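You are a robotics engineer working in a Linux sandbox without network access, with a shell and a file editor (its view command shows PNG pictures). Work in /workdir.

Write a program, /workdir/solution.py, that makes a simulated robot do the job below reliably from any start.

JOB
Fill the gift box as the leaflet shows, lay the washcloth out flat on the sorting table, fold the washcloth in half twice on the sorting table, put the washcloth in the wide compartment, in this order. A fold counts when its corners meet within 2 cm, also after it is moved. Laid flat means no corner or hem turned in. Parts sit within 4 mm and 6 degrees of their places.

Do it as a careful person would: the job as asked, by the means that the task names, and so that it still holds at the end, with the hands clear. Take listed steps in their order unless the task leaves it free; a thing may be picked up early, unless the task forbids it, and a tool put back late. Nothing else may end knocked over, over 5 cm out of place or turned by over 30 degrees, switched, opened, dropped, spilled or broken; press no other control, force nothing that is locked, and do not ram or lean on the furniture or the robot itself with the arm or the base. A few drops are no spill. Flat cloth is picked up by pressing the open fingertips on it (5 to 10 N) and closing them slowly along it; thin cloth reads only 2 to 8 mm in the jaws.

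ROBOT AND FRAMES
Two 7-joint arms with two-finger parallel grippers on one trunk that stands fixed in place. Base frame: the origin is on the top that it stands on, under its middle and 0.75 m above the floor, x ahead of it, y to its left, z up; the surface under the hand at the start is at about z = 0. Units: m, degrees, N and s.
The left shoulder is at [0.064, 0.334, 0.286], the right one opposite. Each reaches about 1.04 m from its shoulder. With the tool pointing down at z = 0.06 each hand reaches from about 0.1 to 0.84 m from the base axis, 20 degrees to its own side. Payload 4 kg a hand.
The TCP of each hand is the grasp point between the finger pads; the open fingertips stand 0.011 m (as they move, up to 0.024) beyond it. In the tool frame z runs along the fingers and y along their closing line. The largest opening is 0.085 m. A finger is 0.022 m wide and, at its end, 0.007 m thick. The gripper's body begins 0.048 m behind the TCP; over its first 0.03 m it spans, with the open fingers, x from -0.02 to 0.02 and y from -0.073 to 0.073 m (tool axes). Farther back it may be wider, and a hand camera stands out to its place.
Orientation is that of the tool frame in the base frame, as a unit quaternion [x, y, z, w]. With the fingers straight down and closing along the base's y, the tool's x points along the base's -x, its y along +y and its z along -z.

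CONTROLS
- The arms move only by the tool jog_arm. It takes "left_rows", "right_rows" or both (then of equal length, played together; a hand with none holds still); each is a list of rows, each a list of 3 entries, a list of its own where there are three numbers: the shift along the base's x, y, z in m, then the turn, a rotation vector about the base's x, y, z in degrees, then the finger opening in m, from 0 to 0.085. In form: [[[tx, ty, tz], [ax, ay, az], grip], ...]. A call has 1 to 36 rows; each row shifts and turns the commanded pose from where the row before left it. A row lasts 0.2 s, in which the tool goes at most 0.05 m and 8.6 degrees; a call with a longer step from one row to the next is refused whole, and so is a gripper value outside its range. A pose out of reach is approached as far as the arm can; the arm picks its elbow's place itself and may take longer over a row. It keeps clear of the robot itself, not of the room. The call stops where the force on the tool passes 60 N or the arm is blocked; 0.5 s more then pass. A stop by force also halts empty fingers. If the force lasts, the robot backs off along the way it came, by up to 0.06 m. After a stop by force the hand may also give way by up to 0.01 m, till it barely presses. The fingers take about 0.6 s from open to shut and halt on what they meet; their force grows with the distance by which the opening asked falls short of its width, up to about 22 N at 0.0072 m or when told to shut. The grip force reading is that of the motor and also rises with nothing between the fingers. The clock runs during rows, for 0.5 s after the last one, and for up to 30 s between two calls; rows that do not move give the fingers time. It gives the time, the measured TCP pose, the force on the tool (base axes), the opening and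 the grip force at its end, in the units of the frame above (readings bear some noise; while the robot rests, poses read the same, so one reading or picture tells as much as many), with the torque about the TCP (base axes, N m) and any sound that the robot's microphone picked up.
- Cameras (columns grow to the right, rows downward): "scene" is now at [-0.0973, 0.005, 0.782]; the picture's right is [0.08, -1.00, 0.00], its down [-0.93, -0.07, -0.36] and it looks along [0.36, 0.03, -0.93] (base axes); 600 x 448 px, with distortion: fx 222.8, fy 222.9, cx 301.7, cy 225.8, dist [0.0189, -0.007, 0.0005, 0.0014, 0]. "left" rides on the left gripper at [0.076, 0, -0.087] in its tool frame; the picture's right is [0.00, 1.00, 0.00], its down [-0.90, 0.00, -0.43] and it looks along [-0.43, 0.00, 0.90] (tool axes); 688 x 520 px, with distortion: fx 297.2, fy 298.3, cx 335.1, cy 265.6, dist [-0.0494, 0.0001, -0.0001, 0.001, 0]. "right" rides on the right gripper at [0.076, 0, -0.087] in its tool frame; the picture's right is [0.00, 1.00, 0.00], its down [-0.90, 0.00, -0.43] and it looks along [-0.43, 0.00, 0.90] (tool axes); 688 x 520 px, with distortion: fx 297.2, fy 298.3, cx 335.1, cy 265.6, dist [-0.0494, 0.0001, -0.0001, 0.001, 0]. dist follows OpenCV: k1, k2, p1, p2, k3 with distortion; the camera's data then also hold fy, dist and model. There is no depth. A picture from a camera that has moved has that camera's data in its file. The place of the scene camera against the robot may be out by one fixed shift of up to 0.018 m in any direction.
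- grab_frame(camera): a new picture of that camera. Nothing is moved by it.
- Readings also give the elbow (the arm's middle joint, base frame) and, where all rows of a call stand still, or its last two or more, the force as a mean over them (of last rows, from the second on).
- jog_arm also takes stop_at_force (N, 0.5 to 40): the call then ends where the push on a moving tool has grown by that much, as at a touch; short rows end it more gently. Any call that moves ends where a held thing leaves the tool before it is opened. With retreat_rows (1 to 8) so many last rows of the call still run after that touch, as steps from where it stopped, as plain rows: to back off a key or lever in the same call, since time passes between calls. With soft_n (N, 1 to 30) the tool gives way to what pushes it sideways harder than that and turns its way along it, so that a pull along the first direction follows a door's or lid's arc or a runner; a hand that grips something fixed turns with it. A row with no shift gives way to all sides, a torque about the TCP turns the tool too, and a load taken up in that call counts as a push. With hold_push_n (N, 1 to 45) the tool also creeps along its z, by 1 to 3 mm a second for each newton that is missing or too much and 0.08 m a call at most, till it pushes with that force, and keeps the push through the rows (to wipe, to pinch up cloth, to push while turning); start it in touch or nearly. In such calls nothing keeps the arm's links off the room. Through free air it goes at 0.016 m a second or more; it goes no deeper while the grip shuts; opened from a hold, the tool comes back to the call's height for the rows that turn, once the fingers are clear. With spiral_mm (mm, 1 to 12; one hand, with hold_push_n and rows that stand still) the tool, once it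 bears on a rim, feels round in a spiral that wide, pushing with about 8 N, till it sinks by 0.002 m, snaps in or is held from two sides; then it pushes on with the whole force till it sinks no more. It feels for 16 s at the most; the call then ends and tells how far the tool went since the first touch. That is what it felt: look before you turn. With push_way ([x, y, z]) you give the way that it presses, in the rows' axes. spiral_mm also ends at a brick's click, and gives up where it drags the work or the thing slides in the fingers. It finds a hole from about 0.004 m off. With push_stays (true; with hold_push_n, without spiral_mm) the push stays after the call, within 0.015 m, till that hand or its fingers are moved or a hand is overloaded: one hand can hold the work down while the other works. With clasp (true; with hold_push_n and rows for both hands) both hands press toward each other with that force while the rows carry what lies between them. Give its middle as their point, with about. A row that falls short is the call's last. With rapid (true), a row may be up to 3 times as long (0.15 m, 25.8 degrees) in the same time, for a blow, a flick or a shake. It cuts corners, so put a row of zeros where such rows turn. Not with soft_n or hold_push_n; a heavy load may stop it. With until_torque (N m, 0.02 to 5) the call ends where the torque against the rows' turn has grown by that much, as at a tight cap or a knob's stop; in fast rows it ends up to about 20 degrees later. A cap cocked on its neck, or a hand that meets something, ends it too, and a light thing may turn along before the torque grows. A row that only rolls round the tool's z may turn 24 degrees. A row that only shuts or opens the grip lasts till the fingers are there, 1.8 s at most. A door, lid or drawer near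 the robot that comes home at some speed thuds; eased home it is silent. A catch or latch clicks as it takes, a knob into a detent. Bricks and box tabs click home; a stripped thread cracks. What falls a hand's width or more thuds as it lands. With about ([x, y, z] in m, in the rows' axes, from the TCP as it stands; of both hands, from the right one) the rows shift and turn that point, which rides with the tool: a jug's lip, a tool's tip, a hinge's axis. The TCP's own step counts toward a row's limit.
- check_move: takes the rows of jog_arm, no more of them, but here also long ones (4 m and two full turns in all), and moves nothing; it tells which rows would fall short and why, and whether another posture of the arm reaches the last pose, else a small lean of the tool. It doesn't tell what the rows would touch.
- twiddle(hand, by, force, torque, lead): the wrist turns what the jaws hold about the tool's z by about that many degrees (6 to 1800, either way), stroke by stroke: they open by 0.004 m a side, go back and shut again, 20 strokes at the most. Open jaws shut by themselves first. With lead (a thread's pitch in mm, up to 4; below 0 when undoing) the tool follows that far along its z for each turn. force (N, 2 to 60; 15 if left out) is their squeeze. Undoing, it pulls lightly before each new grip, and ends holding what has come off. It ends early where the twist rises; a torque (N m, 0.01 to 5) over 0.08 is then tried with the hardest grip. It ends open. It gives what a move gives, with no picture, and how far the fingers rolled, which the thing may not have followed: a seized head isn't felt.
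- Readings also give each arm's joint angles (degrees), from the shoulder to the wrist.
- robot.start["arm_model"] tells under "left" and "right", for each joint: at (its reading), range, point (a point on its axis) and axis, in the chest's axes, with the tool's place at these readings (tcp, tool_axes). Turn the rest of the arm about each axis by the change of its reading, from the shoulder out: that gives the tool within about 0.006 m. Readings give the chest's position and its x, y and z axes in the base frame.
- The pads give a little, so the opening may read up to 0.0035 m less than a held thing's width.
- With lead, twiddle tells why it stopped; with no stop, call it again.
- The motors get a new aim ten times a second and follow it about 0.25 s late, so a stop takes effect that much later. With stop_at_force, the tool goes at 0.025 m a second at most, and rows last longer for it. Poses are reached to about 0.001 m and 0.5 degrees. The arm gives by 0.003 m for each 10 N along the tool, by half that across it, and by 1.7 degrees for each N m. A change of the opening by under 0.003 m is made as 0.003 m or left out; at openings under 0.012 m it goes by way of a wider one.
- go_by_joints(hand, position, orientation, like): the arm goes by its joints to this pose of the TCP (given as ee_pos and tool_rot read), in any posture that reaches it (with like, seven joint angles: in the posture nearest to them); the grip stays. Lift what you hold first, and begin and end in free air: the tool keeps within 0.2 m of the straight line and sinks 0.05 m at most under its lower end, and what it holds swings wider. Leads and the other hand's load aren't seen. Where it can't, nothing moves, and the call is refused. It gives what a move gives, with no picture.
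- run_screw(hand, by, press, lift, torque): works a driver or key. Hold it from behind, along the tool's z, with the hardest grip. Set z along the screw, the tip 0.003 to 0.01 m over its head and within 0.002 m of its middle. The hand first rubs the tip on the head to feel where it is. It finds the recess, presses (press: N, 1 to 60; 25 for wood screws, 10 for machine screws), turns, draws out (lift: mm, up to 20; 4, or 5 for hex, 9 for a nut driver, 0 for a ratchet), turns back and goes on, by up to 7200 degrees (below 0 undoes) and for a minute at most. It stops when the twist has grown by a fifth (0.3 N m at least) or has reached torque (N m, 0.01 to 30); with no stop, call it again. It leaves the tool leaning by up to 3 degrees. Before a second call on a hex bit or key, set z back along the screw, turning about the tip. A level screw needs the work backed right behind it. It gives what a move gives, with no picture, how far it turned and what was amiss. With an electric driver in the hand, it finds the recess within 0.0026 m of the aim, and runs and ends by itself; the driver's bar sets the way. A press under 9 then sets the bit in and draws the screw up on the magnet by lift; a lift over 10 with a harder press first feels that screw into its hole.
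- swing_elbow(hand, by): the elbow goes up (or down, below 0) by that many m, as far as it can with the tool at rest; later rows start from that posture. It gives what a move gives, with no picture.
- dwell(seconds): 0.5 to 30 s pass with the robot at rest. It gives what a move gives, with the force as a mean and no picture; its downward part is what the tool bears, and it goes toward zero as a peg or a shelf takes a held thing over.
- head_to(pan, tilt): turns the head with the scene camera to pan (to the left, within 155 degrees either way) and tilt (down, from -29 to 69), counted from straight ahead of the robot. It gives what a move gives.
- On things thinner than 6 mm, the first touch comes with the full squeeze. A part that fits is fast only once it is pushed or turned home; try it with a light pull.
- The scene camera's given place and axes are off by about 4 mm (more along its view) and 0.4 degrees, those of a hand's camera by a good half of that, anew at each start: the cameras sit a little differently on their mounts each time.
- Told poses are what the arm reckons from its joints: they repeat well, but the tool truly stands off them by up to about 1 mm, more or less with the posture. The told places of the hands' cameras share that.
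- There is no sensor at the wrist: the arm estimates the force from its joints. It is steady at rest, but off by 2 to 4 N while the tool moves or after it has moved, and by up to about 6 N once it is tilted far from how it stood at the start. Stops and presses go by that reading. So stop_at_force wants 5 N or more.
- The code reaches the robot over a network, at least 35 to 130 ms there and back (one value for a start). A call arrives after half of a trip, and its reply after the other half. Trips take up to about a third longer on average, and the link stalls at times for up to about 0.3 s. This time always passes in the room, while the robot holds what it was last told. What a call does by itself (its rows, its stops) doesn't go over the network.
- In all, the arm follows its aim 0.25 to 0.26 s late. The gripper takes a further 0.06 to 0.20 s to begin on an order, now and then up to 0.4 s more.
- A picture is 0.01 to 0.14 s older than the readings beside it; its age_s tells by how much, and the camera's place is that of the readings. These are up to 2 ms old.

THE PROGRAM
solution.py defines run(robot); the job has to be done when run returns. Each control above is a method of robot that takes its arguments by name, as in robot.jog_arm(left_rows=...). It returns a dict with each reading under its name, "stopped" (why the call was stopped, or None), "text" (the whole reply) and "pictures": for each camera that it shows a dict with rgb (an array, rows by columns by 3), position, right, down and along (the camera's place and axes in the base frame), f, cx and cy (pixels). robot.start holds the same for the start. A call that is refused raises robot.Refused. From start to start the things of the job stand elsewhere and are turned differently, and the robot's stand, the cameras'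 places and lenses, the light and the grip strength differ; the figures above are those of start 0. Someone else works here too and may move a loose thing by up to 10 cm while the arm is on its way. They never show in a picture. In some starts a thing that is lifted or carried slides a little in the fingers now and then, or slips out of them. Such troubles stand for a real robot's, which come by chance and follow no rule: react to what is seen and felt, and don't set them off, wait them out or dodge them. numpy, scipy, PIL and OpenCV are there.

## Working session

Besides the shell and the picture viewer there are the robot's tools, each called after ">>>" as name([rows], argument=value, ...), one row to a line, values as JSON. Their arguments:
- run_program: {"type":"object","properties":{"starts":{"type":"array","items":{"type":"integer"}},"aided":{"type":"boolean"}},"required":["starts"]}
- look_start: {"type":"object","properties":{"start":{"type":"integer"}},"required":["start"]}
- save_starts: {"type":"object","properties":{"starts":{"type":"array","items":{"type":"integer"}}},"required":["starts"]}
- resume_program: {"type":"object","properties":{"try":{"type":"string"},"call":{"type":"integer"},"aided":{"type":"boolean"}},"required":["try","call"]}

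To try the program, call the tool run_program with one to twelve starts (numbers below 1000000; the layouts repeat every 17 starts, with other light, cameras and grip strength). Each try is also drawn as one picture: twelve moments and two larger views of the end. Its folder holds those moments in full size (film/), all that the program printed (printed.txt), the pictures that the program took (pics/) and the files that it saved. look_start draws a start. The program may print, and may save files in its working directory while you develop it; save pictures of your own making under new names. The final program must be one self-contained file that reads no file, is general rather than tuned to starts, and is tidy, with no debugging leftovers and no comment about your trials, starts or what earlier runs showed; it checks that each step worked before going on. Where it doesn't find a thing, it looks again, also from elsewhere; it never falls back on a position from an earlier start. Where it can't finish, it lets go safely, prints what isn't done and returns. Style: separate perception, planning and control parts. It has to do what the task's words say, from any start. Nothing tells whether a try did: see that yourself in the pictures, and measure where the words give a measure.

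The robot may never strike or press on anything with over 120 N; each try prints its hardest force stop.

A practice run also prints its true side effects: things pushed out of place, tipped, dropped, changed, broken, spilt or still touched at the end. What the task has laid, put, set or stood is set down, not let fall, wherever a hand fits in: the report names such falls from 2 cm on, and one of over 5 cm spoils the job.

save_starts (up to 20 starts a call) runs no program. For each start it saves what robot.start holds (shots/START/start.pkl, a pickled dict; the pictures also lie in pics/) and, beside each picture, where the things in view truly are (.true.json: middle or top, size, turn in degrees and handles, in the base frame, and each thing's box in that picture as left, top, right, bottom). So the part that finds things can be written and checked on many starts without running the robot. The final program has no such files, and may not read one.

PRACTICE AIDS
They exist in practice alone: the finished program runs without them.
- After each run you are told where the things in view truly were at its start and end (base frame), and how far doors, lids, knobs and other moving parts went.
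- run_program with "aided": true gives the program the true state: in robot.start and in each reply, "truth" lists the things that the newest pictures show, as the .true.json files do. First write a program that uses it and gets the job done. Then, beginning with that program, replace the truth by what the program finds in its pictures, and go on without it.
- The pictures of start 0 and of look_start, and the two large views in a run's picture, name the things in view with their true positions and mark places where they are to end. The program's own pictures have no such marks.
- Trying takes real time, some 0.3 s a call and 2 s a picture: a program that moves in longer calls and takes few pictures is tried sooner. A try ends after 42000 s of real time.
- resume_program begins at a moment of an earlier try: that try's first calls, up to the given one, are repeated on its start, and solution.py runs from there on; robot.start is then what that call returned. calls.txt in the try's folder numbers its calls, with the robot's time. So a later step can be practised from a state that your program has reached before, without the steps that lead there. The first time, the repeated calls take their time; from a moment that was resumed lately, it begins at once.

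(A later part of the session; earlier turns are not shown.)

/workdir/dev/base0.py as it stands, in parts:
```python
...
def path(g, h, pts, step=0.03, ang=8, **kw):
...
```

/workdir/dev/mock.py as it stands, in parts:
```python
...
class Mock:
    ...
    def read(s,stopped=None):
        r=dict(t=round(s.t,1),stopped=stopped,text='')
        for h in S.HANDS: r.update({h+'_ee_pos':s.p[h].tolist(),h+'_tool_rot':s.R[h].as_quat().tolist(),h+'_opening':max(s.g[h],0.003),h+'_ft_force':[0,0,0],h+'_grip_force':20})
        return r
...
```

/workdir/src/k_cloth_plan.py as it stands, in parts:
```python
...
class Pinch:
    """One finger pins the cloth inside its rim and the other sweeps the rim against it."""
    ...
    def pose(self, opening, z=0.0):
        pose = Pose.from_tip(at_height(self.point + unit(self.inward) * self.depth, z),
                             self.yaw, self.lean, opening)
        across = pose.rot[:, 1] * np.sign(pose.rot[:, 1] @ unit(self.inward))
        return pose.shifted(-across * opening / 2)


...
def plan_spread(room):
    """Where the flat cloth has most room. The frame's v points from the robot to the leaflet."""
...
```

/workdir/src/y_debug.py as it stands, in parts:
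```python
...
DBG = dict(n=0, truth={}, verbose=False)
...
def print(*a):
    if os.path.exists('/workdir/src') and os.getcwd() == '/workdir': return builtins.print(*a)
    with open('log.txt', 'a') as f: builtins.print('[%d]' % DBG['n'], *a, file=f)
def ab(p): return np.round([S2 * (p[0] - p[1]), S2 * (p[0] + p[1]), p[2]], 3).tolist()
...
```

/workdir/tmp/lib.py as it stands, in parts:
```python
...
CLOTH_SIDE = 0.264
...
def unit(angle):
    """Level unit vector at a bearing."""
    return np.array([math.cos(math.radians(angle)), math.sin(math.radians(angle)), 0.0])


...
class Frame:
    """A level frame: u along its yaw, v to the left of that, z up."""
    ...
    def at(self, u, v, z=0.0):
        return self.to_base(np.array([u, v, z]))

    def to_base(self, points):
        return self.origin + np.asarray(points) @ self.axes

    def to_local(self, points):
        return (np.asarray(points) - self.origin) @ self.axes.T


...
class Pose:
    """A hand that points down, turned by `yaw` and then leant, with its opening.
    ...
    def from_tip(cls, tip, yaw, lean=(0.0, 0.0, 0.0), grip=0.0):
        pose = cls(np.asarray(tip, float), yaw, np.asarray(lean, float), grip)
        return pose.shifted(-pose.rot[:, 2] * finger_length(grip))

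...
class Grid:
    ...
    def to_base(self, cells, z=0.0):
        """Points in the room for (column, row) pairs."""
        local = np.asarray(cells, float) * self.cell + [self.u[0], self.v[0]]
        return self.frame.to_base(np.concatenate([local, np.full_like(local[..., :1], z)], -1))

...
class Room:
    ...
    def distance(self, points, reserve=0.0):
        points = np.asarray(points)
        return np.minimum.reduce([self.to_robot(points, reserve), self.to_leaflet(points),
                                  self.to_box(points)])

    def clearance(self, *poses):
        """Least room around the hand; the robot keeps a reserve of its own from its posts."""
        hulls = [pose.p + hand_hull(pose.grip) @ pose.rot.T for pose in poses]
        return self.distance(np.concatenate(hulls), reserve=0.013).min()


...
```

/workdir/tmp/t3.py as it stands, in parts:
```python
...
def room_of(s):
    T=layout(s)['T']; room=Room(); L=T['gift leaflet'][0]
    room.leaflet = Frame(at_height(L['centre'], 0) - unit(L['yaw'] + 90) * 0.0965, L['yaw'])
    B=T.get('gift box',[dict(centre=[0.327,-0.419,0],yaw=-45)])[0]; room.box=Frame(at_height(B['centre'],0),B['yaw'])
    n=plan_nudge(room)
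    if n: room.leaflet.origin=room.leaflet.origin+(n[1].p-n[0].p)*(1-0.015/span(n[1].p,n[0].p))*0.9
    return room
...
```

```bash
cd /workdir && cat src/p_cloth_job.py src/y_debug.py dev/run_flat.py dev/build.py dev/sub.py tmp/pre.py tmp/e6.py
```

```text
# ======================================================================================
# The job: the washcloth
# ======================================================================================

class Worker:
    """What the steps of the job share: the arms, the room and the ways between places."""

    def __init__(self, arms, room):
        self.arms, self.room = arms, room

    def travel(self, hand, goal, step=0.045):
        self.arms.go(hand, *plan_route(self.room, self.arms.pose(hand), goal), step=step)

    def park(self, hand):
        if span(self.arms.pose(hand).p, PARKED[hand].p) > 0.02:
            self.travel(hand, PARKED[hand])

    def look_from(self, hand, pose):
        self.travel(hand, pose)
        return self.arms.look(hand)


class ClothWork(Worker):

    HELD = 0.0013

    def holds(self, hand):
        return self.arms.grip[hand] == 0 and self.arms.opening(hand) > self.HELD

    def check_held(self, *hands):
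        if not all(self.holds(hand) for hand in hands):
            raise Failed("the cloth slipped out of the fingers")

    def survey(self, hand, target, height=0.38, yaws=(45, 225, 135, 90, 180, 270)):
        """The cloth's whole outline, looked for at `target` first and then elsewhere."""
        for attempt in range(4):
            pose = plan_view(self.room, hand, at_height(target, 0), height, yaws)
            outline = find_cloth(self.look_from(hand, pose), self.room)
            log_outline(self.arms, hand, outline) #DBG
            if outline is not None and (outline.whole or attempt > 1):
                return outline
            if outline is None:
                outline = find_cloth(self.arms.look("scene"), self.room, on_hand=False)
            if outline is not None:
                target = outline.centre
            height, yaws = height + 0.03, yaws[1:] + yaws[:1]
        raise Failed("the washcloth is not in sight")

    def pinch(self, hand, pinch, corner=True):
        """Take the rim; a last look from close above corrects the aim at a corner."""
        arms = self.arms
        above = pinch.pose(pinch.opening, 0.075)
        outline = find_cloth(self.look_from(hand, above), self.room)
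        log_outline(self.arms, hand, outline) #DBG
        if outline is None or min(span(p, pinch.point) for p in outline.points) > 0.02:
            raise Failed("the cloth is no longer where it was seen")
        seen = outline.corner_near(pinch.point, 0.015) if corner else None
        if seen is not None:
            pinch = replace(pinch, point=seen.point)
        arms.go(hand, pinch.pose(pinch.opening, 0.022))
        if not arms.probe({hand: pinch.pose(pinch.opening, -0.008)}):
            raise Failed("the fingers did not meet the table")
        z = arms.pose(hand).tip[2] #DBG
        openings = [*np.linspace(pinch.opening, 0.38 * pinch.opening, 4), 0.0, 0.0]
        arms.press(hand, [pinch.pose(opening) for opening in openings], pinch.force)
        print("  pinched", hand, "z %.4f" % z, "op", arms.opening(hand), "gf", arms.reading[hand + "_grip_force"], "lean", np.round(pinch.lean), true_gap(arms.pose(hand).tip)) #DBG
        self.check_held(hand)
        return pinch

    def let_go(self, *hands, opening=0.025):
        """Open the hands where they are and lift them off."""
        poses = {hand: self.arms.pose(hand).opened(opening) for hand in hands}
        self.arms.move({hand: [pose, pose, pose.raised(max(0.0, 0.1 - pose.p[2]))]
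                        for hand, pose in poses.items()})

    def give_up_hold(self):
        """Lower what the hands still hold onto the table, as far as they can, and let go."""
        paths = {}
        for hand in filter(self.holds, HANDS):
            pose = self.arms.pose(hand)
            tip = self.spread.at(SIDE[hand] * 0.085, 0.03, 0.04)
            low = plan_pose(self.room, hand, tip, pose.yaw, grips=(0.025,))
            if low is not None and pose.p[2] > 0.08:
                low = low.opened(0.0)
                paths[hand] = [low.raised(pose.p[2] - low.p[2]), low]
        with suppress(Stopped):
            if paths:
                self.arms.move(paths, step=0.03)
        for hand in HANDS:
            with suppress(Stopped):
                self.let_go(hand)

    def first_pinch(self, outline, tried):
        """A pinch for the left hand at the most corner-like place of a crumpled cloth."""
        def promise(corner):
            return (min(corner.flaw, 2.5) - 15 * span(corner.point, outline.centre)
                    + 3 * sum(span(corner.point, point) < 0.02 for point in tried))

        places = [(corner.point, corner.inward) for corner in sorted(outline.corners, key=promise)]
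        for index in range(0, len(outline.points), 15):
            middle, way = outline.line(index, -0.015, 0.015)
            places.append((middle, bearing(way) + 90))
        for point, inward in places:
            pinch = plan_pinch(self.room, "left", point, inward, lambda pinch: 0 < pinch.yaw < 200)
            if pinch and self.arms.can_follow({"left": [pinch.pose(pinch.opening, 0.1),
                                                        pinch.pose(pinch.opening)]}):
                tried.append(point)
                return pinch
        raise Failed("the cloth lies where no hand gets at it")

    def outline_at(self, hand, target, height, yaws):
        pose = plan_view(self.room, hand, at_height(target, 0), height, yaws)
        outline = find_cloth(self.look_from(hand, pose), self.room)
        log_outline(self.arms, hand, outline) #DBG
        if outline is None or not outline.corners:
            raise Failed("no corner of the cloth is in sight")
        return outline

    def trail(self, pinch):
        """Hang the cloth from the left hand and draw it out; returns the corner at its far end."""
        arms, way = self.arms, self.lane[1]
        self.park("right")
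        self.pinch("left", pinch)
        poses = plan_trail(self.room, self.lane)
        start = arms.pose("left")
        lift = start.blend(poses[0], 0.4)
        arms.go("left", start.raised(0.04), lift.raised(0.3 - lift.p[2]), poses[0], step=0.035)
        arms.wait(0.6)
        arms.go("left", *poses[1:], step=0.03)
        self.check_held("left")
        held = arms.pose("left").tip
        outline = self.outline_at("right", held + unit(way) * 0.28, 0.25, [way + 90, way + 270])
        end = max(outline.corners, key=lambda corner: span(corner.point, held) - 0.01 * corner.flaw)
        print(" trail length %.3f" % span(end.point, held), "held", true_gap(held), "end", true_gap(end.point), "flaw %.1f" % end.flaw) #DBG
        return end

    def take_diagonal(self, pinch):
        """End with two opposite corners in the hands: what hangs lowest is always a corner."""
        for attempt in range(4):
            end = self.trail(pinch)
            length = span(end.point, self.arms.pose("left").tip)
            pinch = plan_pinch(self.room, "right", end.point, end.inward,
                               lambda pinch: pinch.yaw < 200)
            if pinch and end.flaw < 2 and length > (0.28 if attempt else 0.315):
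                return self.pinch("right", pinch)
            self.let_go("left")
            pinch = plan_pinch(self.room, "left", end.point, end.inward,
                               lambda pinch: 0 < pinch.yaw < 200)
            if pinch is None:
                break
        raise Failed("no two opposite corners came free")

    def draw_out_hem(self, pinch):
        """Get both ends of a hem into the hands; returns the yaws that may leave it untwisted."""
        arms, spread = self.arms, self.spread
        pinch = self.take_diagonal(pinch)
        right_yaw = pinch.yaw + wrap(spread.yaw + 180 - pinch.inward)
        paths = plan_drape(self.room, spread, max(right_yaw, 65))
        self.lift({hand: paths[hand][:2] for hand in HANDS})
        arms.move({hand: paths[hand][2:] for hand in HANDS}, step=0.025)
        self.let_go("right")
        self.check_held("left")
        held = arms.pose("left").tip
        outline = self.outline_at("right", spread.at(0.015, 0.05), 0.22, [spread.yaw + 180])
        for corner in sorted(outline.corners, key=lambda corner: 0.015 * corner.flaw
                             - spread.to_local(corner.point)[1]):
            length = span(corner.point, held)
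            print("   apex", ab(corner.point), "len %.3f ang %.0f flaw %.1f" % (length, corner.angle, corner.flaw), true_gap(corner.point)) #DBG
            if corner.flaw < 2 and 0.16 < length < CLOTH_SIDE and spread.to_local(corner.point)[1] > 0:
                plan = plan_hem_pinch(self.room, "right", corner, held, spread)
                if plan:
                    self.pinch("right", plan[0])
                    return {"left": [spread.yaw + 180, spread.yaw], "right": [plan[1]]}
        raise Failed("no side corner landed in the open")

    def take_free_hem(self, outline):
        """Take both ends of a hem that lies open on the leaflet's side, if there is one."""
        for right, left in free_hems(outline):
            if abs(wrap(bearing(right.point - left.point) - self.spread.yaw)) > 50:
                continue
            plans = {"left": plan_hem_pinch(self.room, "left", left, right.point, self.spread),
                     "right": plan_hem_pinch(self.room, "right", right, left.point, self.spread)}
            if all(plans.values()):
                for hand, (pinch, _) in plans.items():
                    self.pinch(hand, pinch)
                return {hand: [square] for hand, (_, square) in plans.items()}
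        return None

    def lift(self, paths):
        """Raise the cloth in both hands onto `paths` without pulling it taut on the way."""
        ways = {}
        for hand, path in paths.items():
            part_way = self.arms.pose(hand).blend(path[0], 0.3)
            ways[hand] = [part_way.raised(0.15 - part_way.p[2])] + path
        self.arms.move(ways, step=0.03)
        self.check_held(*HANDS)

    def feel_hem(self, choices):
        """The yaws at which the hem is longest, as a twist shortens it, and its length."""
        arms, slack, felt = self.arms, HEM_IN_HAND - 0.04, []
        for yaws in itertools.product(choices["left"], choices["right"]):
            squares = dict(zip(HANDS, yaws))
            paths = {hand: [pose] for hand, pose in plan_stretch(self.spread, squares, slack).items()}
            if felt:
                arms.move(paths)
            else:
                self.lift(paths)
            arms.probe(plan_stretch(self.spread, squares, HEM_IN_HAND + 0.04), force=6.0)
            self.check_held(*HANDS)
            felt.append((arms.tips_apart(), squares))
            print(" felt %.4f" % felt[-1][0], squares, bool(arms.reading["stopped"])) #DBG
            arms.move({hand: [pose] for hand, pose in plan_stretch(self.spread, squares, slack).items()})
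        length, squares = max(felt, key=lambda pair: pair[0])
        if abs(length - HEM_IN_HAND) > 0.03:
            raise Failed("the hands do not hold the ends of one hem")
        arms.move({hand: [pose] for hand, pose in plan_stretch(self.spread, squares, slack).items()})
        return squares, length

    def lay_flat(self, choices):
        squares, length = self.feel_hem(choices)
        paths = plan_lay(self.room, self.spread, squares, min(length - 0.008, HEM_IN_HAND))
        self.arms.move({hand: paths[hand][:2] for hand in HANDS}, step=0.025)
        self.arms.wait(0.6)
        self.arms.move({hand: paths[hand][2:] for hand in HANDS}, step=0.022)
        self.check_held(*HANDS)
        self.let_go(*HANDS)

    def make_room(self):
        poses = plan_nudge(self.room)
        if poses:
            self.travel("left", poses[0])
            self.arms.go("left", poses[1], poses[1].blend(poses[0], 0.4).raised(0.03), step=0.012)
            self.survey("left", LANE); true_leaflet(self.room) #DBG
        self.lane, self.spread = plan_lane(self.room), plan_spread(self.room)
        print("lane", ab(self.lane[0]), self.lane[1], "spread", ab(self.spread.origin), self.spread.yaw + 45) #DBG

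    def flatten(self):
        tried = []
        for _ in range(10):
            try:
                self.park("right")
                outline = self.survey("left", self.spread.origin)
                corners = flat_corners(outline)
                print("survey t", self.arms.reading["t"], "area %.2f" % (outline.area / CLOTH_SIDE ** 2), "flat", corners is not None, true_cloth()) #DBG
                if corners:
                    return outline
                self.lay_flat(self.take_free_hem(outline)
                              or self.draw_out_hem(self.first_pinch(outline, tried)))
            except Failed as trouble:
                print("Flattening starts over:", trouble)
                self.give_up_hold()
        raise Failed("the washcloth did not come to lie flat")

    def lower_corner(self, hand, expected):
        """The corner on the table near `expected`, seen by a hand that holds the cloth up."""
        for camera in (hand, OTHER[hand]):
            outline = find_cloth(self.arms.look(camera), self.room)
            log_outline(self.arms, camera, outline) #DBG
            near = [corner for corner in outline.corners if corner.flaw < 2
                    and span(corner.point, expected) < 0.06] if outline else []
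            if near:
                corner = min(near, key=lambda corner: span(corner.point, expected))
                print("   lower", hand, ab(corner.point), "expected", ab(expected), "flaw %.1f" % corner.flaw, true_gap(corner.point)) #DBG
                return corner
        raise Failed("the corner to fold onto is not in sight")

    def fold_first(self, outline, inset=0.012, z=0.016):
        """Both hands take the far hem, draw the cloth away from the robot and fold it toward it."""
        arms, room, half = self.arms, self.room, CLOTH_SIDE / 2
        cloth, _ = cloth_frame(outline, self.spread.yaw)
        far = {hand: outline.corner_near(cloth.at(side * half, half), 0.04)
               for hand, side in SIDE.items()}
        plans = {hand: plan_hem_pinch(room, hand, far[hand], far[OTHER[hand]].point, cloth, False)
                 for hand in HANDS}
        if not all(plans.values()):
            raise Failed("the far corners are out of reach")
        for hand, (pinch, _) in plans.items():
            self.pinch(hand, pinch)
        width, reach = HEM_IN_HAND - 0.008, self.spread.to_local(cloth.origin)[1]
        arms.move({hand: plan_way(room, hand, [
            (cloth.at(side * (width - 0.006) / 2, half - 0.015, 0.05), plans[hand][1] - 30 * side),
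            (cloth.at(side * width / 2, 0.155 - reach, 0.14), plans[hand][1] + 15 * side)])
            for hand, side in SIDE.items()}, step=0.02)
        self.check_held(*HANDS)
        lower = {hand: self.lower_corner(hand, cloth.at(side * half, -0.02 - reach)).point
                 for hand, side in SIDE.items()}
        hem = Frame(at_height((lower["left"] + lower["right"]) / 2, 0),
                    bearing(lower["right"] - lower["left"]))
        arms.move({hand: plan_fold_over(room, hand, hem.at(side * (half - inset), inset, z),
                                        hem.yaw + 90, (hem.yaw + 180 + 15 * side,
                                                       hem.yaw + 180 + 45 * side))
                   for hand, side in SIDE.items()}, step=0.02)
        self.check_held(*HANDS)
        print("  tips", [ab(arms.pose(h).tip) for h in HANDS]) #DBG
        self.let_go(*HANDS)

    def fold_second(self, outline, lean=14.0, inset=0.012, z=0.022, aside=0.04):
        """The left hand takes the end near the box, draws the cloth on and folds it back."""
        arms, room = self.arms, self.room
        strip, (length, width) = cloth_frame(outline, self.spread.yaw)
        pinch = plan_pinch(room, "left", strip.at(length / 2, aside - width / 2), strip.yaw + 180,
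                           lambda pinch: abs(pinch.yaw - strip.yaw - 90) < 30, lean, (0,))
        if pinch is None:
            raise Failed("the end of the folded cloth is out of reach")
        self.pinch("left", pinch, corner=False)
        arms.go("left", *plan_way(room, "left", [
            (strip.at(length / 2 - 0.02, aside - width / 2, 0.05), pinch.yaw),
            (strip.at(length / 2 + 0.02, aside - width / 2, 0.135), pinch.yaw)], pinch.lean), step=0.02)
        self.check_held("left")
        lower = self.lower_corner("left", strip.at(-0.04, -width / 2))
        edge = Frame(at_height(lower.point, 0), lower.inward - 45)
        print("  edge yaw", edge.yaw, strip.yaw) #DBG
        arms.go("left", *plan_fold_over(room, "left", edge.at(inset, aside, z), edge.yaw,
                                        (pinch.yaw, edge.yaw + 90)), step=0.02)
        self.check_held("left")
        print("  tip", ab(arms.pose("left").tip)) #DBG
        self.let_go("left", opening=0.03)


import pickle, os
DBG = dict(n=0, truth={}, verbose=False)
S2 = math.sqrt(.5)
import builtins
def print(*a):
    if os.path.exists('/workdir/src') and os.getcwd() == '/workdir': return builtins.print(*a)
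    with open('log.txt', 'a') as f: builtins.print('[%d]' % DBG['n'], *a, file=f)
def ab(p): return np.round([S2 * (p[0] - p[1]), S2 * (p[0] + p[1]), p[2]], 3).tolist()
def P(a, b, z=0.0): return np.array([S2 * (a + b), S2 * (b - a), z])
def note_truth(reading):
    seen = {}
    for t in reading.get('truth') or []: seen.setdefault(t['name'], []).append(t)
    DBG['truth'].update(seen)
def log_picture(arms, camera, reply):
    DBG['n'] += 1; note_truth(reply); DBG['pic'] = reply['pictures'][camera]
    p = dict(reply['pictures'][camera]); rgb = p.pop('rgb')
    cv2.imwrite('v%03d.png' % DBG['n'], rgb[:, :, ::-1])
    pickle.dump(dict(p, truth=reply.get('truth'), camera=camera, mount=arms.mount.get(camera), t=arms.reading['t']), open('v%03d.pkl' % DBG['n'], 'wb'))
def log_jog(arms, steps, trouble):
    if DBG['verbose'] or (trouble and 'force on' not in trouble and 'grown' not in trouble):
        for h in steps:
            q = arms.pose(h)
            print('   jog', h, 't', arms.reading['t'], ab(q.p), 'goal', ab(steps[h][-1].p), 'yaw %.0f/%.0f' % (q.yaw, steps[h][-1].yaw), 'F', arms.force(h), 'op', arms.opening(h), (trouble or '')[:110])
        if trouble and 'short' in trouble: print('    ', [l[:250] for l in arms.reading['text'].split('\n') if 'reach' in l])
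def true_corners():
    t = DBG['truth'].get('washcloth')
    return np.array(t[0]['own_corners']) if t else None
def true_gap(p):
    C = true_corners()
    if C is None: return ''
    d = np.linalg.norm((C - p)[:, :2], axis=1); return 'c%d:%.0fmm' % (d.argmin(), d.min() * 1000)
def true_cloth():
    t = DBG['truth'].get('washcloth')
    return ('open %.2f top %.3f' % (t[0]['lies_open'], t[0]['top_z']), [ab(c) for c in t[0]['own_corners']]) if t else ''
def fold_report():
    t = DBG['truth']['washcloth'][0]; C = np.array([ab(c) for c in t['own_corners']])
    D = np.linalg.norm(C[:, None] - C[None], axis=2); H = np.linalg.norm((C[:, None] - C[None])[..., :2], axis=2); near = D < 0.1
    return 'gap3d %.3f xy %.3f top %.3f' % (D[near].max(), H[near].max(), t['top_z']), C.tolist()
def log_outline(arms, hand, outline):
    v = View(DBG['pic']); im = cv2.convertScaleAbs(v.rgb[:, :, ::-1].copy(), alpha=1.3)
    if outline is not None:
        for c in outline.corners:
            q = tuple(v.project(c.point).astype(int).tolist()); cv2.circle(im, q, 6, (0, 255, 255), 1); cv2.putText(im, '%.0f' % c.angle, (q[0] + 6, q[1]), 0, 0.45, (0, 255, 255), 1)
    if true_corners() is not None:
        for c in true_corners(): cv2.circle(im, tuple(v.project(c).astype(int).tolist()), 2, (0, 255, 0), -1)
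    cv2.imwrite('o%03d.jpg' % DBG['n'], im)
def true_leaflet(room):
    L = DBG['truth']['gift leaflet'][0]; room.leaflet = Frame(at_height(L['centre'], 0) - unit(L['yaw'] + 90) * 0.0965, L['yaw'])
def true_room(robot):
    room = Room(); note_truth(robot.start); T = DBG['truth']
    if 'gift box' not in T: T['gift box'] = [dict(centre=[0.327, -0.419, 0], yaw=-45)]
    L = T['gift leaflet'][0]; room.leaflet = Frame(at_height(L['centre'], 0) - unit(L['yaw'] + 90) * 0.0965, L['yaw'])
    B = T['gift box'][0]; room.box = Frame(at_height(B['centre'], 0), B['yaw'])
    return room




def run(robot):
    arms = Arms(robot); room = true_room(robot); w = ClothWork(arms, room)
    try:
        arms.go('left', arms.pose('left').raised(0.36 - arms.pose('left').p[2]))
        w.make_room()
        w.flatten()
    except Failed as e:
        print('FAILED', e)
"""build.py [final | runfile]: join src/*.py into solution.py"""
import sys,glob,re
mode=sys.argv[1] if len(sys.argv)>1 else 'dev'
out=''
for f in sorted(glob.glob('/workdir/src/*.py')):
    n=f.split('/')[-1]
    if n.startswith('y_') and mode=='final': continue
    if n.startswith('z_') and mode not in('final','dev'): continue
    out+=open(f).read()
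if mode=='final': out=''.join(l for l in out.splitlines(True) if '#DBG' not in l)
elif mode=='-': out+=sys.stdin.read()
elif mode!='dev': out+=open(mode).read()
open(sys.argv[2] if len(sys.argv)>2 else '/workdir/solution.py','w').write(out.rstrip('\n')+'\n')
compile(out,'solution.py','exec')
def sub(f,a,b):
    f='/workdir/src/'+f; s=open(f).read(); assert s.count(a)==1,(f,s.count(a),a); open(f,'w').write(s.replace(a,b))
def cut(f,a,b,new=''):
    f='/workdir/src/'+f; s=open(f).read(); i=s.index(a); j=s.index(b,i) if b else len(s); open(f,'w').write(s[:i]+new+s[j:])

def setup(robot, leaf=([0.411, -0.028, 0], -39), box=(0.528, -0.065)):
    arms = Arms(robot); room = Room(); note_truth(robot.start)
    room.leaflet = Frame(np.array(leaf[0]) - unit(leaf[1] + 90) * 0.0965, leaf[1]); room.box = Frame(P(*box), -45)
    w = ClothWork(arms, room); w.lane, w.spread = plan_lane(room), plan_spread(room)
    return arms, room, w
def view(w, target=None, height=0.27):
    w.park('right'); o = w.survey('left', w.spread.at(0, 0.05) if target is None else target, height, (135, 45, 225))
    print('  rect', np.round(cloth_frame(o, w.spread.yaw)[1], 4), fold_report()); return o

def setup(robot, leaf=([0.411, -0.028, 0], -39), box=(0.528, -0.065)):
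    arms = Arms(robot); room = Room(); note_truth(robot.start)
    room.leaflet = Frame(np.array(leaf[0]) - unit(leaf[1] + 90) * 0.0965, leaf[1]); room.box = Frame(P(*box), -45)
    w = ClothWork(arms, room); w.lane, w.spread = plan_lane(room), plan_spread(room)
    return arms, room, w
def view(w, target=None, height=0.27):
    w.park('right'); o = w.survey('left', w.spread.at(0, 0.05) if target is None else target, height, (135, 45, 225))
    print('  rect', np.round(cloth_frame(o, w.spread.yaw)[1], 4), fold_report()); return o
def run(robot):
    arms, room, w = setup(robot)
    try:
        o = w.survey('left', w.spread.origin)
        w.fold_first(o); o = view(w)
        w.fold_second(o); o = view(w, w.spread.at(0.03, 0.05), 0.22)
    except Failed as e: print('FAILED', e)
```

View /workdir/start0/pics/000_scene.png

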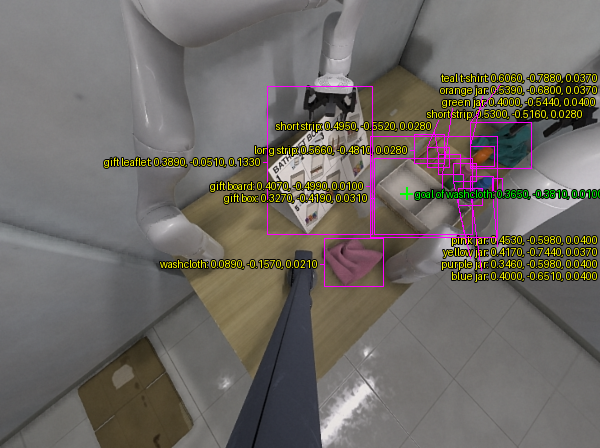

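```bash
cd /workdir && ls runs/035_start0 && cat runs/035_start0/log.txt && cat dev/mont.py && cat tmp/t3.py && cat dev/layouts.py
```

```text
calls.txt
film
film.png
log.txt
o001.jpg
o002.jpg
o003.jpg
o004.jpg
o005.jpg
o006.jpg
o007.jpg
pics
printed.txt
solution.py
v001.pkl
v001.png
v002.pkl
v002.png
v003.pkl
v003.png
v004.pkl
v004.png
v005.pkl
v005.png
v006.pkl
v006.png
v007.pkl
v007.png
[2]   pinched left z 0.0056 op 0.0029 gf 22.0 lean [0. 0. 0.] c0:27mm
[3]   pinched right z 0.0045 op 0.0029 gf 21.9 lean [ 0. -0.  0.] c3:25mm
[4]    lower left [0.122, -0.026, 0.004] expected [0.105, -0.022, 0.0] flaw 0.2 c1:6mm
[5]    lower right [0.39, -0.0, 0.004] expected [0.368, -0.007, 0.0] flaw 0.5 c2:2mm
[5]   tips [[0.135, -0.013, 0.016], [0.374, 0.01, 0.016]]
[7]   rect [0.2832 0.1461] ('gap3d 0.023 xy 0.021 top 0.018', [[0.131, -0.036, 0.013], [0.124, -0.016, 0.005], [0.39, -0.003, 0.003], [0.389, -0.007, 0.012]])
[7] FAILED the end of the folded cloth is out of reach
import sys, cv2, numpy as np
def mont(files, out, cols=3, scale=1.0, labels=None):
    ims=[cv2.imread(f) if isinstance(f,str) else f for f in files]
    h=max(i.shape[0] for i in ims); w=max(i.shape[1] for i in ims)
    rows=(len(ims)+cols-1)//cols
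    M=np.zeros((rows*h,cols*w,3),np.uint8)
    for k,i in enumerate(ims):
        i=i.copy()
        lab=labels[k] if labels else (files[k][-40:] if isinstance(files[k],str) else str(k))
        cv2.putText(i,lab,(4,14),cv2.FONT_HERSHEY_SIMPLEX,0.45,(0,255,255),1)
        M[k//cols*h:k//cols*h+i.shape[0],k%cols*w:k%cols*w+i.shape[1]]=i
    if scale!=1: M=cv2.resize(M,None,fx=scale,fy=scale,interpolation=cv2.INTER_AREA if scale<1 else cv2.INTER_CUBIC)
    cv2.imwrite(out,M)
if __name__=='__main__':
    mont(sys.argv[4:],sys.argv[1],int(sys.argv[2]),float(sys.argv[3]))
import sys,subprocess; sys.path.insert(0,'/workdir/dev')
subprocess.run('echo "" | python3 dev/build.py - tmp/lib.py',shell=True)
from layouts import layout
exec(open('/workdir/tmp/lib.py').read())
def room_of(s):
    T=layout(s)['T']; room=Room(); L=T['gift leaflet'][0]
    room.leaflet = Frame(at_height(L['centre'], 0) - unit(L['yaw'] + 90) * 0.0965, L['yaw'])
    B=T.get('gift box',[dict(centre=[0.327,-0.419,0],yaw=-45)])[0]; room.box=Frame(at_height(B['centre'],0),B['yaw'])
    n=plan_nudge(room)
    if n: room.leaflet.origin=room.leaflet.origin+(n[1].p-n[0].p)*(1-0.015/span(n[1].p,n[0].p))*0.9
    return room
if __name__=='__main__':
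  for s in range(17):
    room=room_of(s); lane,sp=plan_lane(room),plan_spread(room)
    out=[s,ab(lane[0])[:2],lane[1],ab(sp.origin)[:2],sp.yaw+45]
    def L(ps): return [int(np.linalg.norm(p.lean)) for p in ps]
    try: out+=['trail',L(plan_trail(room,lane))]
    except Failed as e: out+=[str(e)]
    try: d=plan_drape(room,sp,65); out+=['drape',L(d['left']),L(d['right'])]
    except Failed as e: out+=[str(e)]
    for l in (0,180):
      try:
        p=plan_lay(room,sp,dict(left=sp.yaw+l,right=sp.yaw+180),0.22); st=plan_stretch(sp,dict(left=sp.yaw+l,right=sp.yaw+180),0.25)
        out+=['lay',[(all(in_reach(h,q) for q in p[h]+[st[h]]),round(room.clearance(*[a.blend(b,k/4) for a,b in zip([st[h]]+p[h],p[h]) for k in range(5)])*1000),max(L(p[h]))) for h in HANDS]]
      except Failed as e: out+=[str(e)]
    print(*out)
import json,glob,numpy as np,sys
sys.path.insert(0,'/workdir/dev')
from base0 import AB
def truth(s):
    T={}
    for f in sorted(glob.glob(f'/workdir/shots/{s}/pics/*.true.json')):
        j=json.load(open(f))
        for t in (j if isinstance(j,list) else j.get('things',j)):
            T.setdefault(t['name'],[])
            if not any(o.get('centre')==t.get('centre') for o in T[t['name']]): T[t['name']].append(t)
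    return T
def layout(s):
    T=truth(s); L=T['gift leaflet'][0]; c=AB(L['centre']); ang=np.radians(L['yaw']+45)
    u=np.array([np.cos(ang),np.sin(ang)]); n=np.array([-u[1],u[0]])
    f0=c[:2]-n*0.0965-u*0.21
    return dict(f0=f0,f1=f0+u*0.42,box=AB(T['gift box'][0]['centre'])[:2] if 'gift box' in T else np.array([0.528,-0.065]),cloth=AB(T['washcloth'][0]['centre'])[:2],T=T)
if __name__=='__main__':
  for s in range(17):
    l=layout(s); bx=l['box']
    print(s,'foot',l['f0'].round(3),l['f1'].round(3),'box wall a %.3f end b %.3f'%(bx[0]-0.089,bx[1]+0.1425),'cloth',l['cloth'].round(2))
```

View /workdir/tmp/m.jpg

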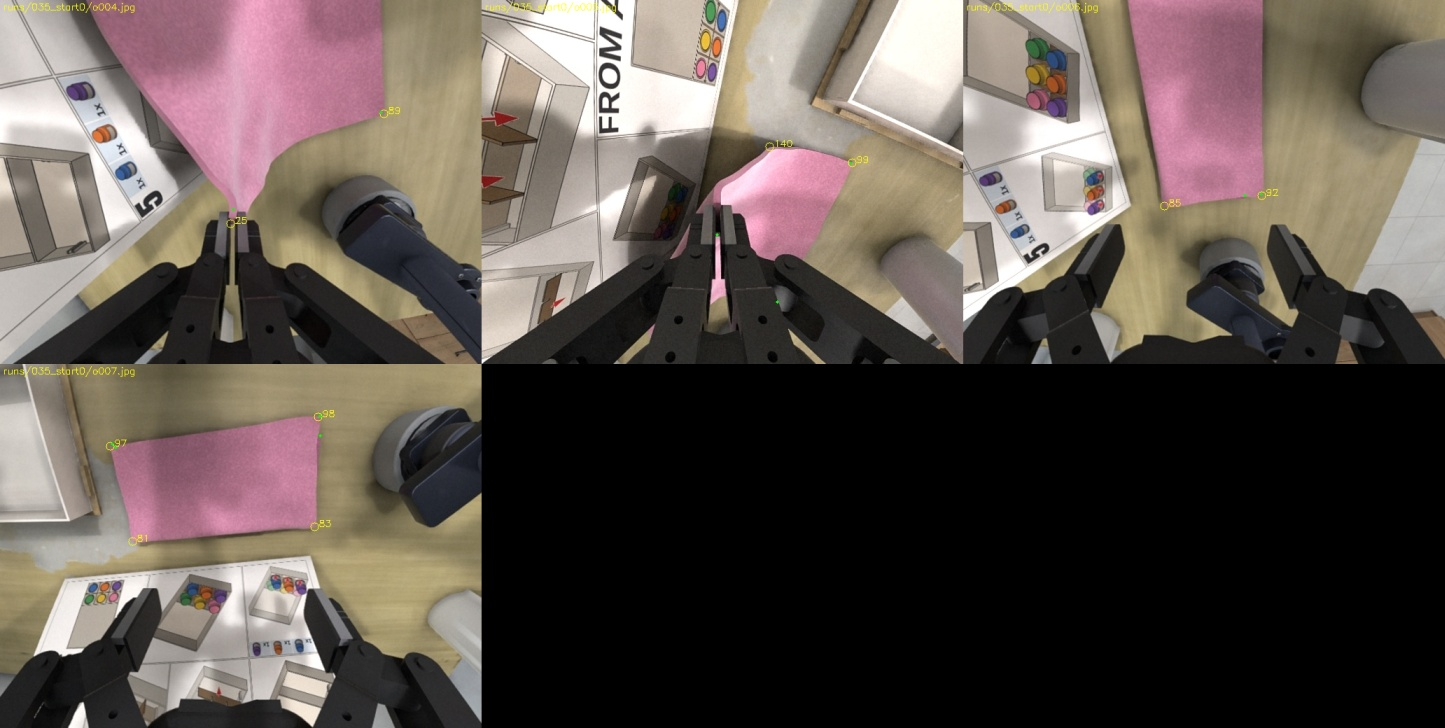

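```bash
cd /workdir && cat > tmp/t4.py <<'E'
exec(open('/workdir/tmp/t3.py').read().split("if __name__")[0])
for s in range(17):
    room=room_of(s); sp=plan_spread(room)
    print(s,'spread',ab(sp.origin)[:2],'%.0f'%(sp.yaw+45),'foot',ab(room.leaflet.at(-.21,0))[:2],ab(room.leaflet.at(.21,0))[:2],'box',ab(room.box.origin)[:2], 'foot v %.3f'%(-room.leaflet.to_local(sp.origin)[1]))
E
python3 tmp/t4.py
```

```text
0 spread [0.234, 0.003] 7 foot [0.115, 0.141] [0.529, 0.214] box [0.528, -0.065] foot v 0.156
1 spread [0.244, 0.011] -3 foot [0.172, 0.187] [0.591, 0.165] box [0.528, -0.065] foot v 0.172
2 spread [0.264, 0.005] -9 foot [0.105, 0.225] [0.511, 0.116] box [0.528, -0.115] foot v 0.171
3 spread [0.224, -0.001] 3 foot [0.144, 0.195] [0.559, 0.13] box [0.478, -0.115] foot v 0.182
4 spread [0.233, 0.007] -2 foot [0.095, 0.224] [0.503, 0.122] box [0.478, -0.115] foot v 0.178
5 spread [0.233, 0.007] 14 foot [0.116, 0.136] [0.518, 0.259] box [0.528, -0.065] foot v 0.158
6 spread [0.228, 0.004] 4 foot [0.154, 0.155] [0.571, 0.206] box [0.528, -0.064] foot v 0.159
7 spread [0.235, 0.003] 9 foot [0.216, 0.163] [0.627, 0.25] box [0.528, -0.064] foot v 0.160
8 spread [0.23, 0.003] 8 foot [0.132, 0.146] [0.545, 0.226] box [0.528, -0.065] foot v 0.160
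9 spread [0.248, 0.01] -4 foot [0.089, 0.182] [0.508, 0.153] box [0.528, -0.064] foot v 0.161
10 spread [0.247, 0.002] -4 foot [0.139, 0.205] [0.548, 0.11] box [0.528, -0.064] foot v 0.174
11 spread [0.244, 0.001] 4 foot [0.092, 0.151] [0.511, 0.181] box [0.528, -0.065] foot v 0.160
12 spread [0.262, 0.011] -8 foot [0.095, 0.198] [0.511, 0.14] box [0.528, -0.065] foot v 0.162
13 spread [0.229, 0.003] 6 foot [0.089, 0.152] [0.506, 0.196] box [0.528, -0.065] foot v 0.162
14 spread [0.261, 0.009] -8 foot [0.171, 0.197] [0.584, 0.116] box [0.528, -0.065] foot v 0.167
15 spread [0.242, 0.007] 0 foot [0.168, 0.179] [0.588, 0.179] box [0.528, -0.065] foot v 0.171
16 spread [0.247, 0.006] -4 foot [0.092, 0.222] [0.501, 0.127] box [0.528, -0.065] foot v 0.176
```

```bash
cd /workdir && cat > tmp/ed.py <<'E'
import sys; sys.path.insert(0,'/workdir/dev')
from sub import *
s=open('/workdir/src/k_cloth_plan.py').read().rstrip('\n')+'\n'
s+='''

STRIP_WIDTH = CLOTH_SIDE / 2 + 0.005


def end_pinch(strip, aside=0.045, lean=10.0):
    """The pinch for the second fold; `strip` has its origin in the middle of the open side."""
    inward = strip.yaw + 180
    return Pinch(strip.at(CLOTH_SIDE / 2, aside), inward, inward - 90, unit(inward) * lean)


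def plan_strip(room, spread):
    """Where the cloth should lie after its first fold, so that the hand gets at its far end."""
    best, half = None, CLOTH_SIDE / 2
    rim = [(u, v, 0.01) for u in np.linspace(-half, half, 7) for v in (0, 0.04, 0.09, STRIP_WIDTH)]
    for u, v in itertools.product(np.arange(-0.06, 0.021, 0.005), np.arange(-0.04, 0.011, 0.005)):
        strip = Frame(spread.at(u, v), spread.yaw)
        pinch = end_pinch(strip)
        set_down = Pose.from_tip(strip.at(0.014 - half, 0.02, 0.016), strip.yaw + 135, grip=0.025)
        rooms = [room.distance(strip.to_base(rim)).min() - 0.008,
                 room.clearance(pinch.pose(pinch.opening, 0.003)), room.clearance(set_down) + 0.01]
        score = min(*rooms, 0.02) + 0.2 * np.minimum(rooms, 0.03).sum() - 0.02 * abs(u)
        if best is None or score > best[0]:
            best = score, strip, rooms
    print("  strip", ab(best[1].origin), np.round(best[2], 3)) #DBG
    return best[1]

'''
open('/workdir/src/k_cloth_plan.py','w').write(s)
E
python3 tmp/ed.py && cat > tmp/t4.py <<'E'
exec(open('/workdir/tmp/t3.py').read().split("if __name__")[0])
import time
for s in range(17):
    room=room_of(s); sp=plan_spread(room); t=time.time()
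    print(s,'spread',ab(sp.origin)[:2],end=''); plan_strip(room,sp)
print(time.time()-t)
E
python3 tmp/t4.py
```

```text
Traceback (most recent call last):
  File "/workdir/tmp/t4.py", line 5, in <module>
    print(s,'spread',ab(sp.origin)[:2],end=''); plan_strip(room,sp)
    ~~~~~^^^^^^^^^^^^^^^^^^^^^^^^^^^^^^^^^^^^^
TypeError: print() got an unexpected keyword argument 'end'
```

```bash
cd /workdir && sed -i "s/,end='')/)/" tmp/t4.py && python3 tmp/t4.py | paste - -
```

```text
0 spread [0.234, 0.003]	  strip [0.219, -0.039, 0.0] [0.03  0.023 0.026]
1 spread [0.244, 0.011]	  strip [0.217, -0.028, 0.0] [0.034 0.017 0.019]
2 spread [0.264, 0.005]	  strip [0.214, -0.027, 0.0] [0.03  0.017 0.015]
3 spread [0.224, -0.001]	  strip [0.214, 0.003, 0.0] [0.012 0.009 0.016]
4 spread [0.233, 0.007]	  strip [0.223, 0.017, 0.0] [0.004 0.006 0.005]
5 spread [0.233, 0.007]	  strip [0.223, -0.017, 0.0] [0.029 0.026 0.028]
6 spread [0.228, 0.004]	  strip [0.22, -0.026, 0.0] [0.032 0.02  0.029]
7 spread [0.235, 0.003]	  strip [0.217, -0.01, 0.0] [0.027 0.027 0.028]
8 spread [0.23, 0.003]	  strip [0.221, -0.039, 0.0] [0.03  0.021 0.03 ]
9 spread [0.248, 0.01]	  strip [0.215, -0.028, 0.0] [0.031 0.019 0.016]
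10 spread [0.247, 0.002]	  strip [0.214, -0.036, 0.0] [0.032 0.019 0.019]
11 spread [0.244, 0.001]	  strip [0.216, -0.031, 0.0] [0.028 0.023 0.027]
12 spread [0.262, 0.011]	  strip [0.217, -0.023, 0.0] [0.032 0.014 0.016]
13 spread [0.229, 0.003]	  strip [0.217, -0.023, 0.0] [0.028 0.024 0.027]
14 spread [0.261, 0.009]	  strip [0.216, -0.025, 0.0] [0.032 0.014 0.016]
15 spread [0.242, 0.007]	  strip [0.217, -0.033, 0.0] [0.031 0.02  0.024]
16 spread [0.247, 0.006]	  strip [0.215, -0.032, 0.0] [0.032 0.019 0.017]
0.24138116836547852	
```

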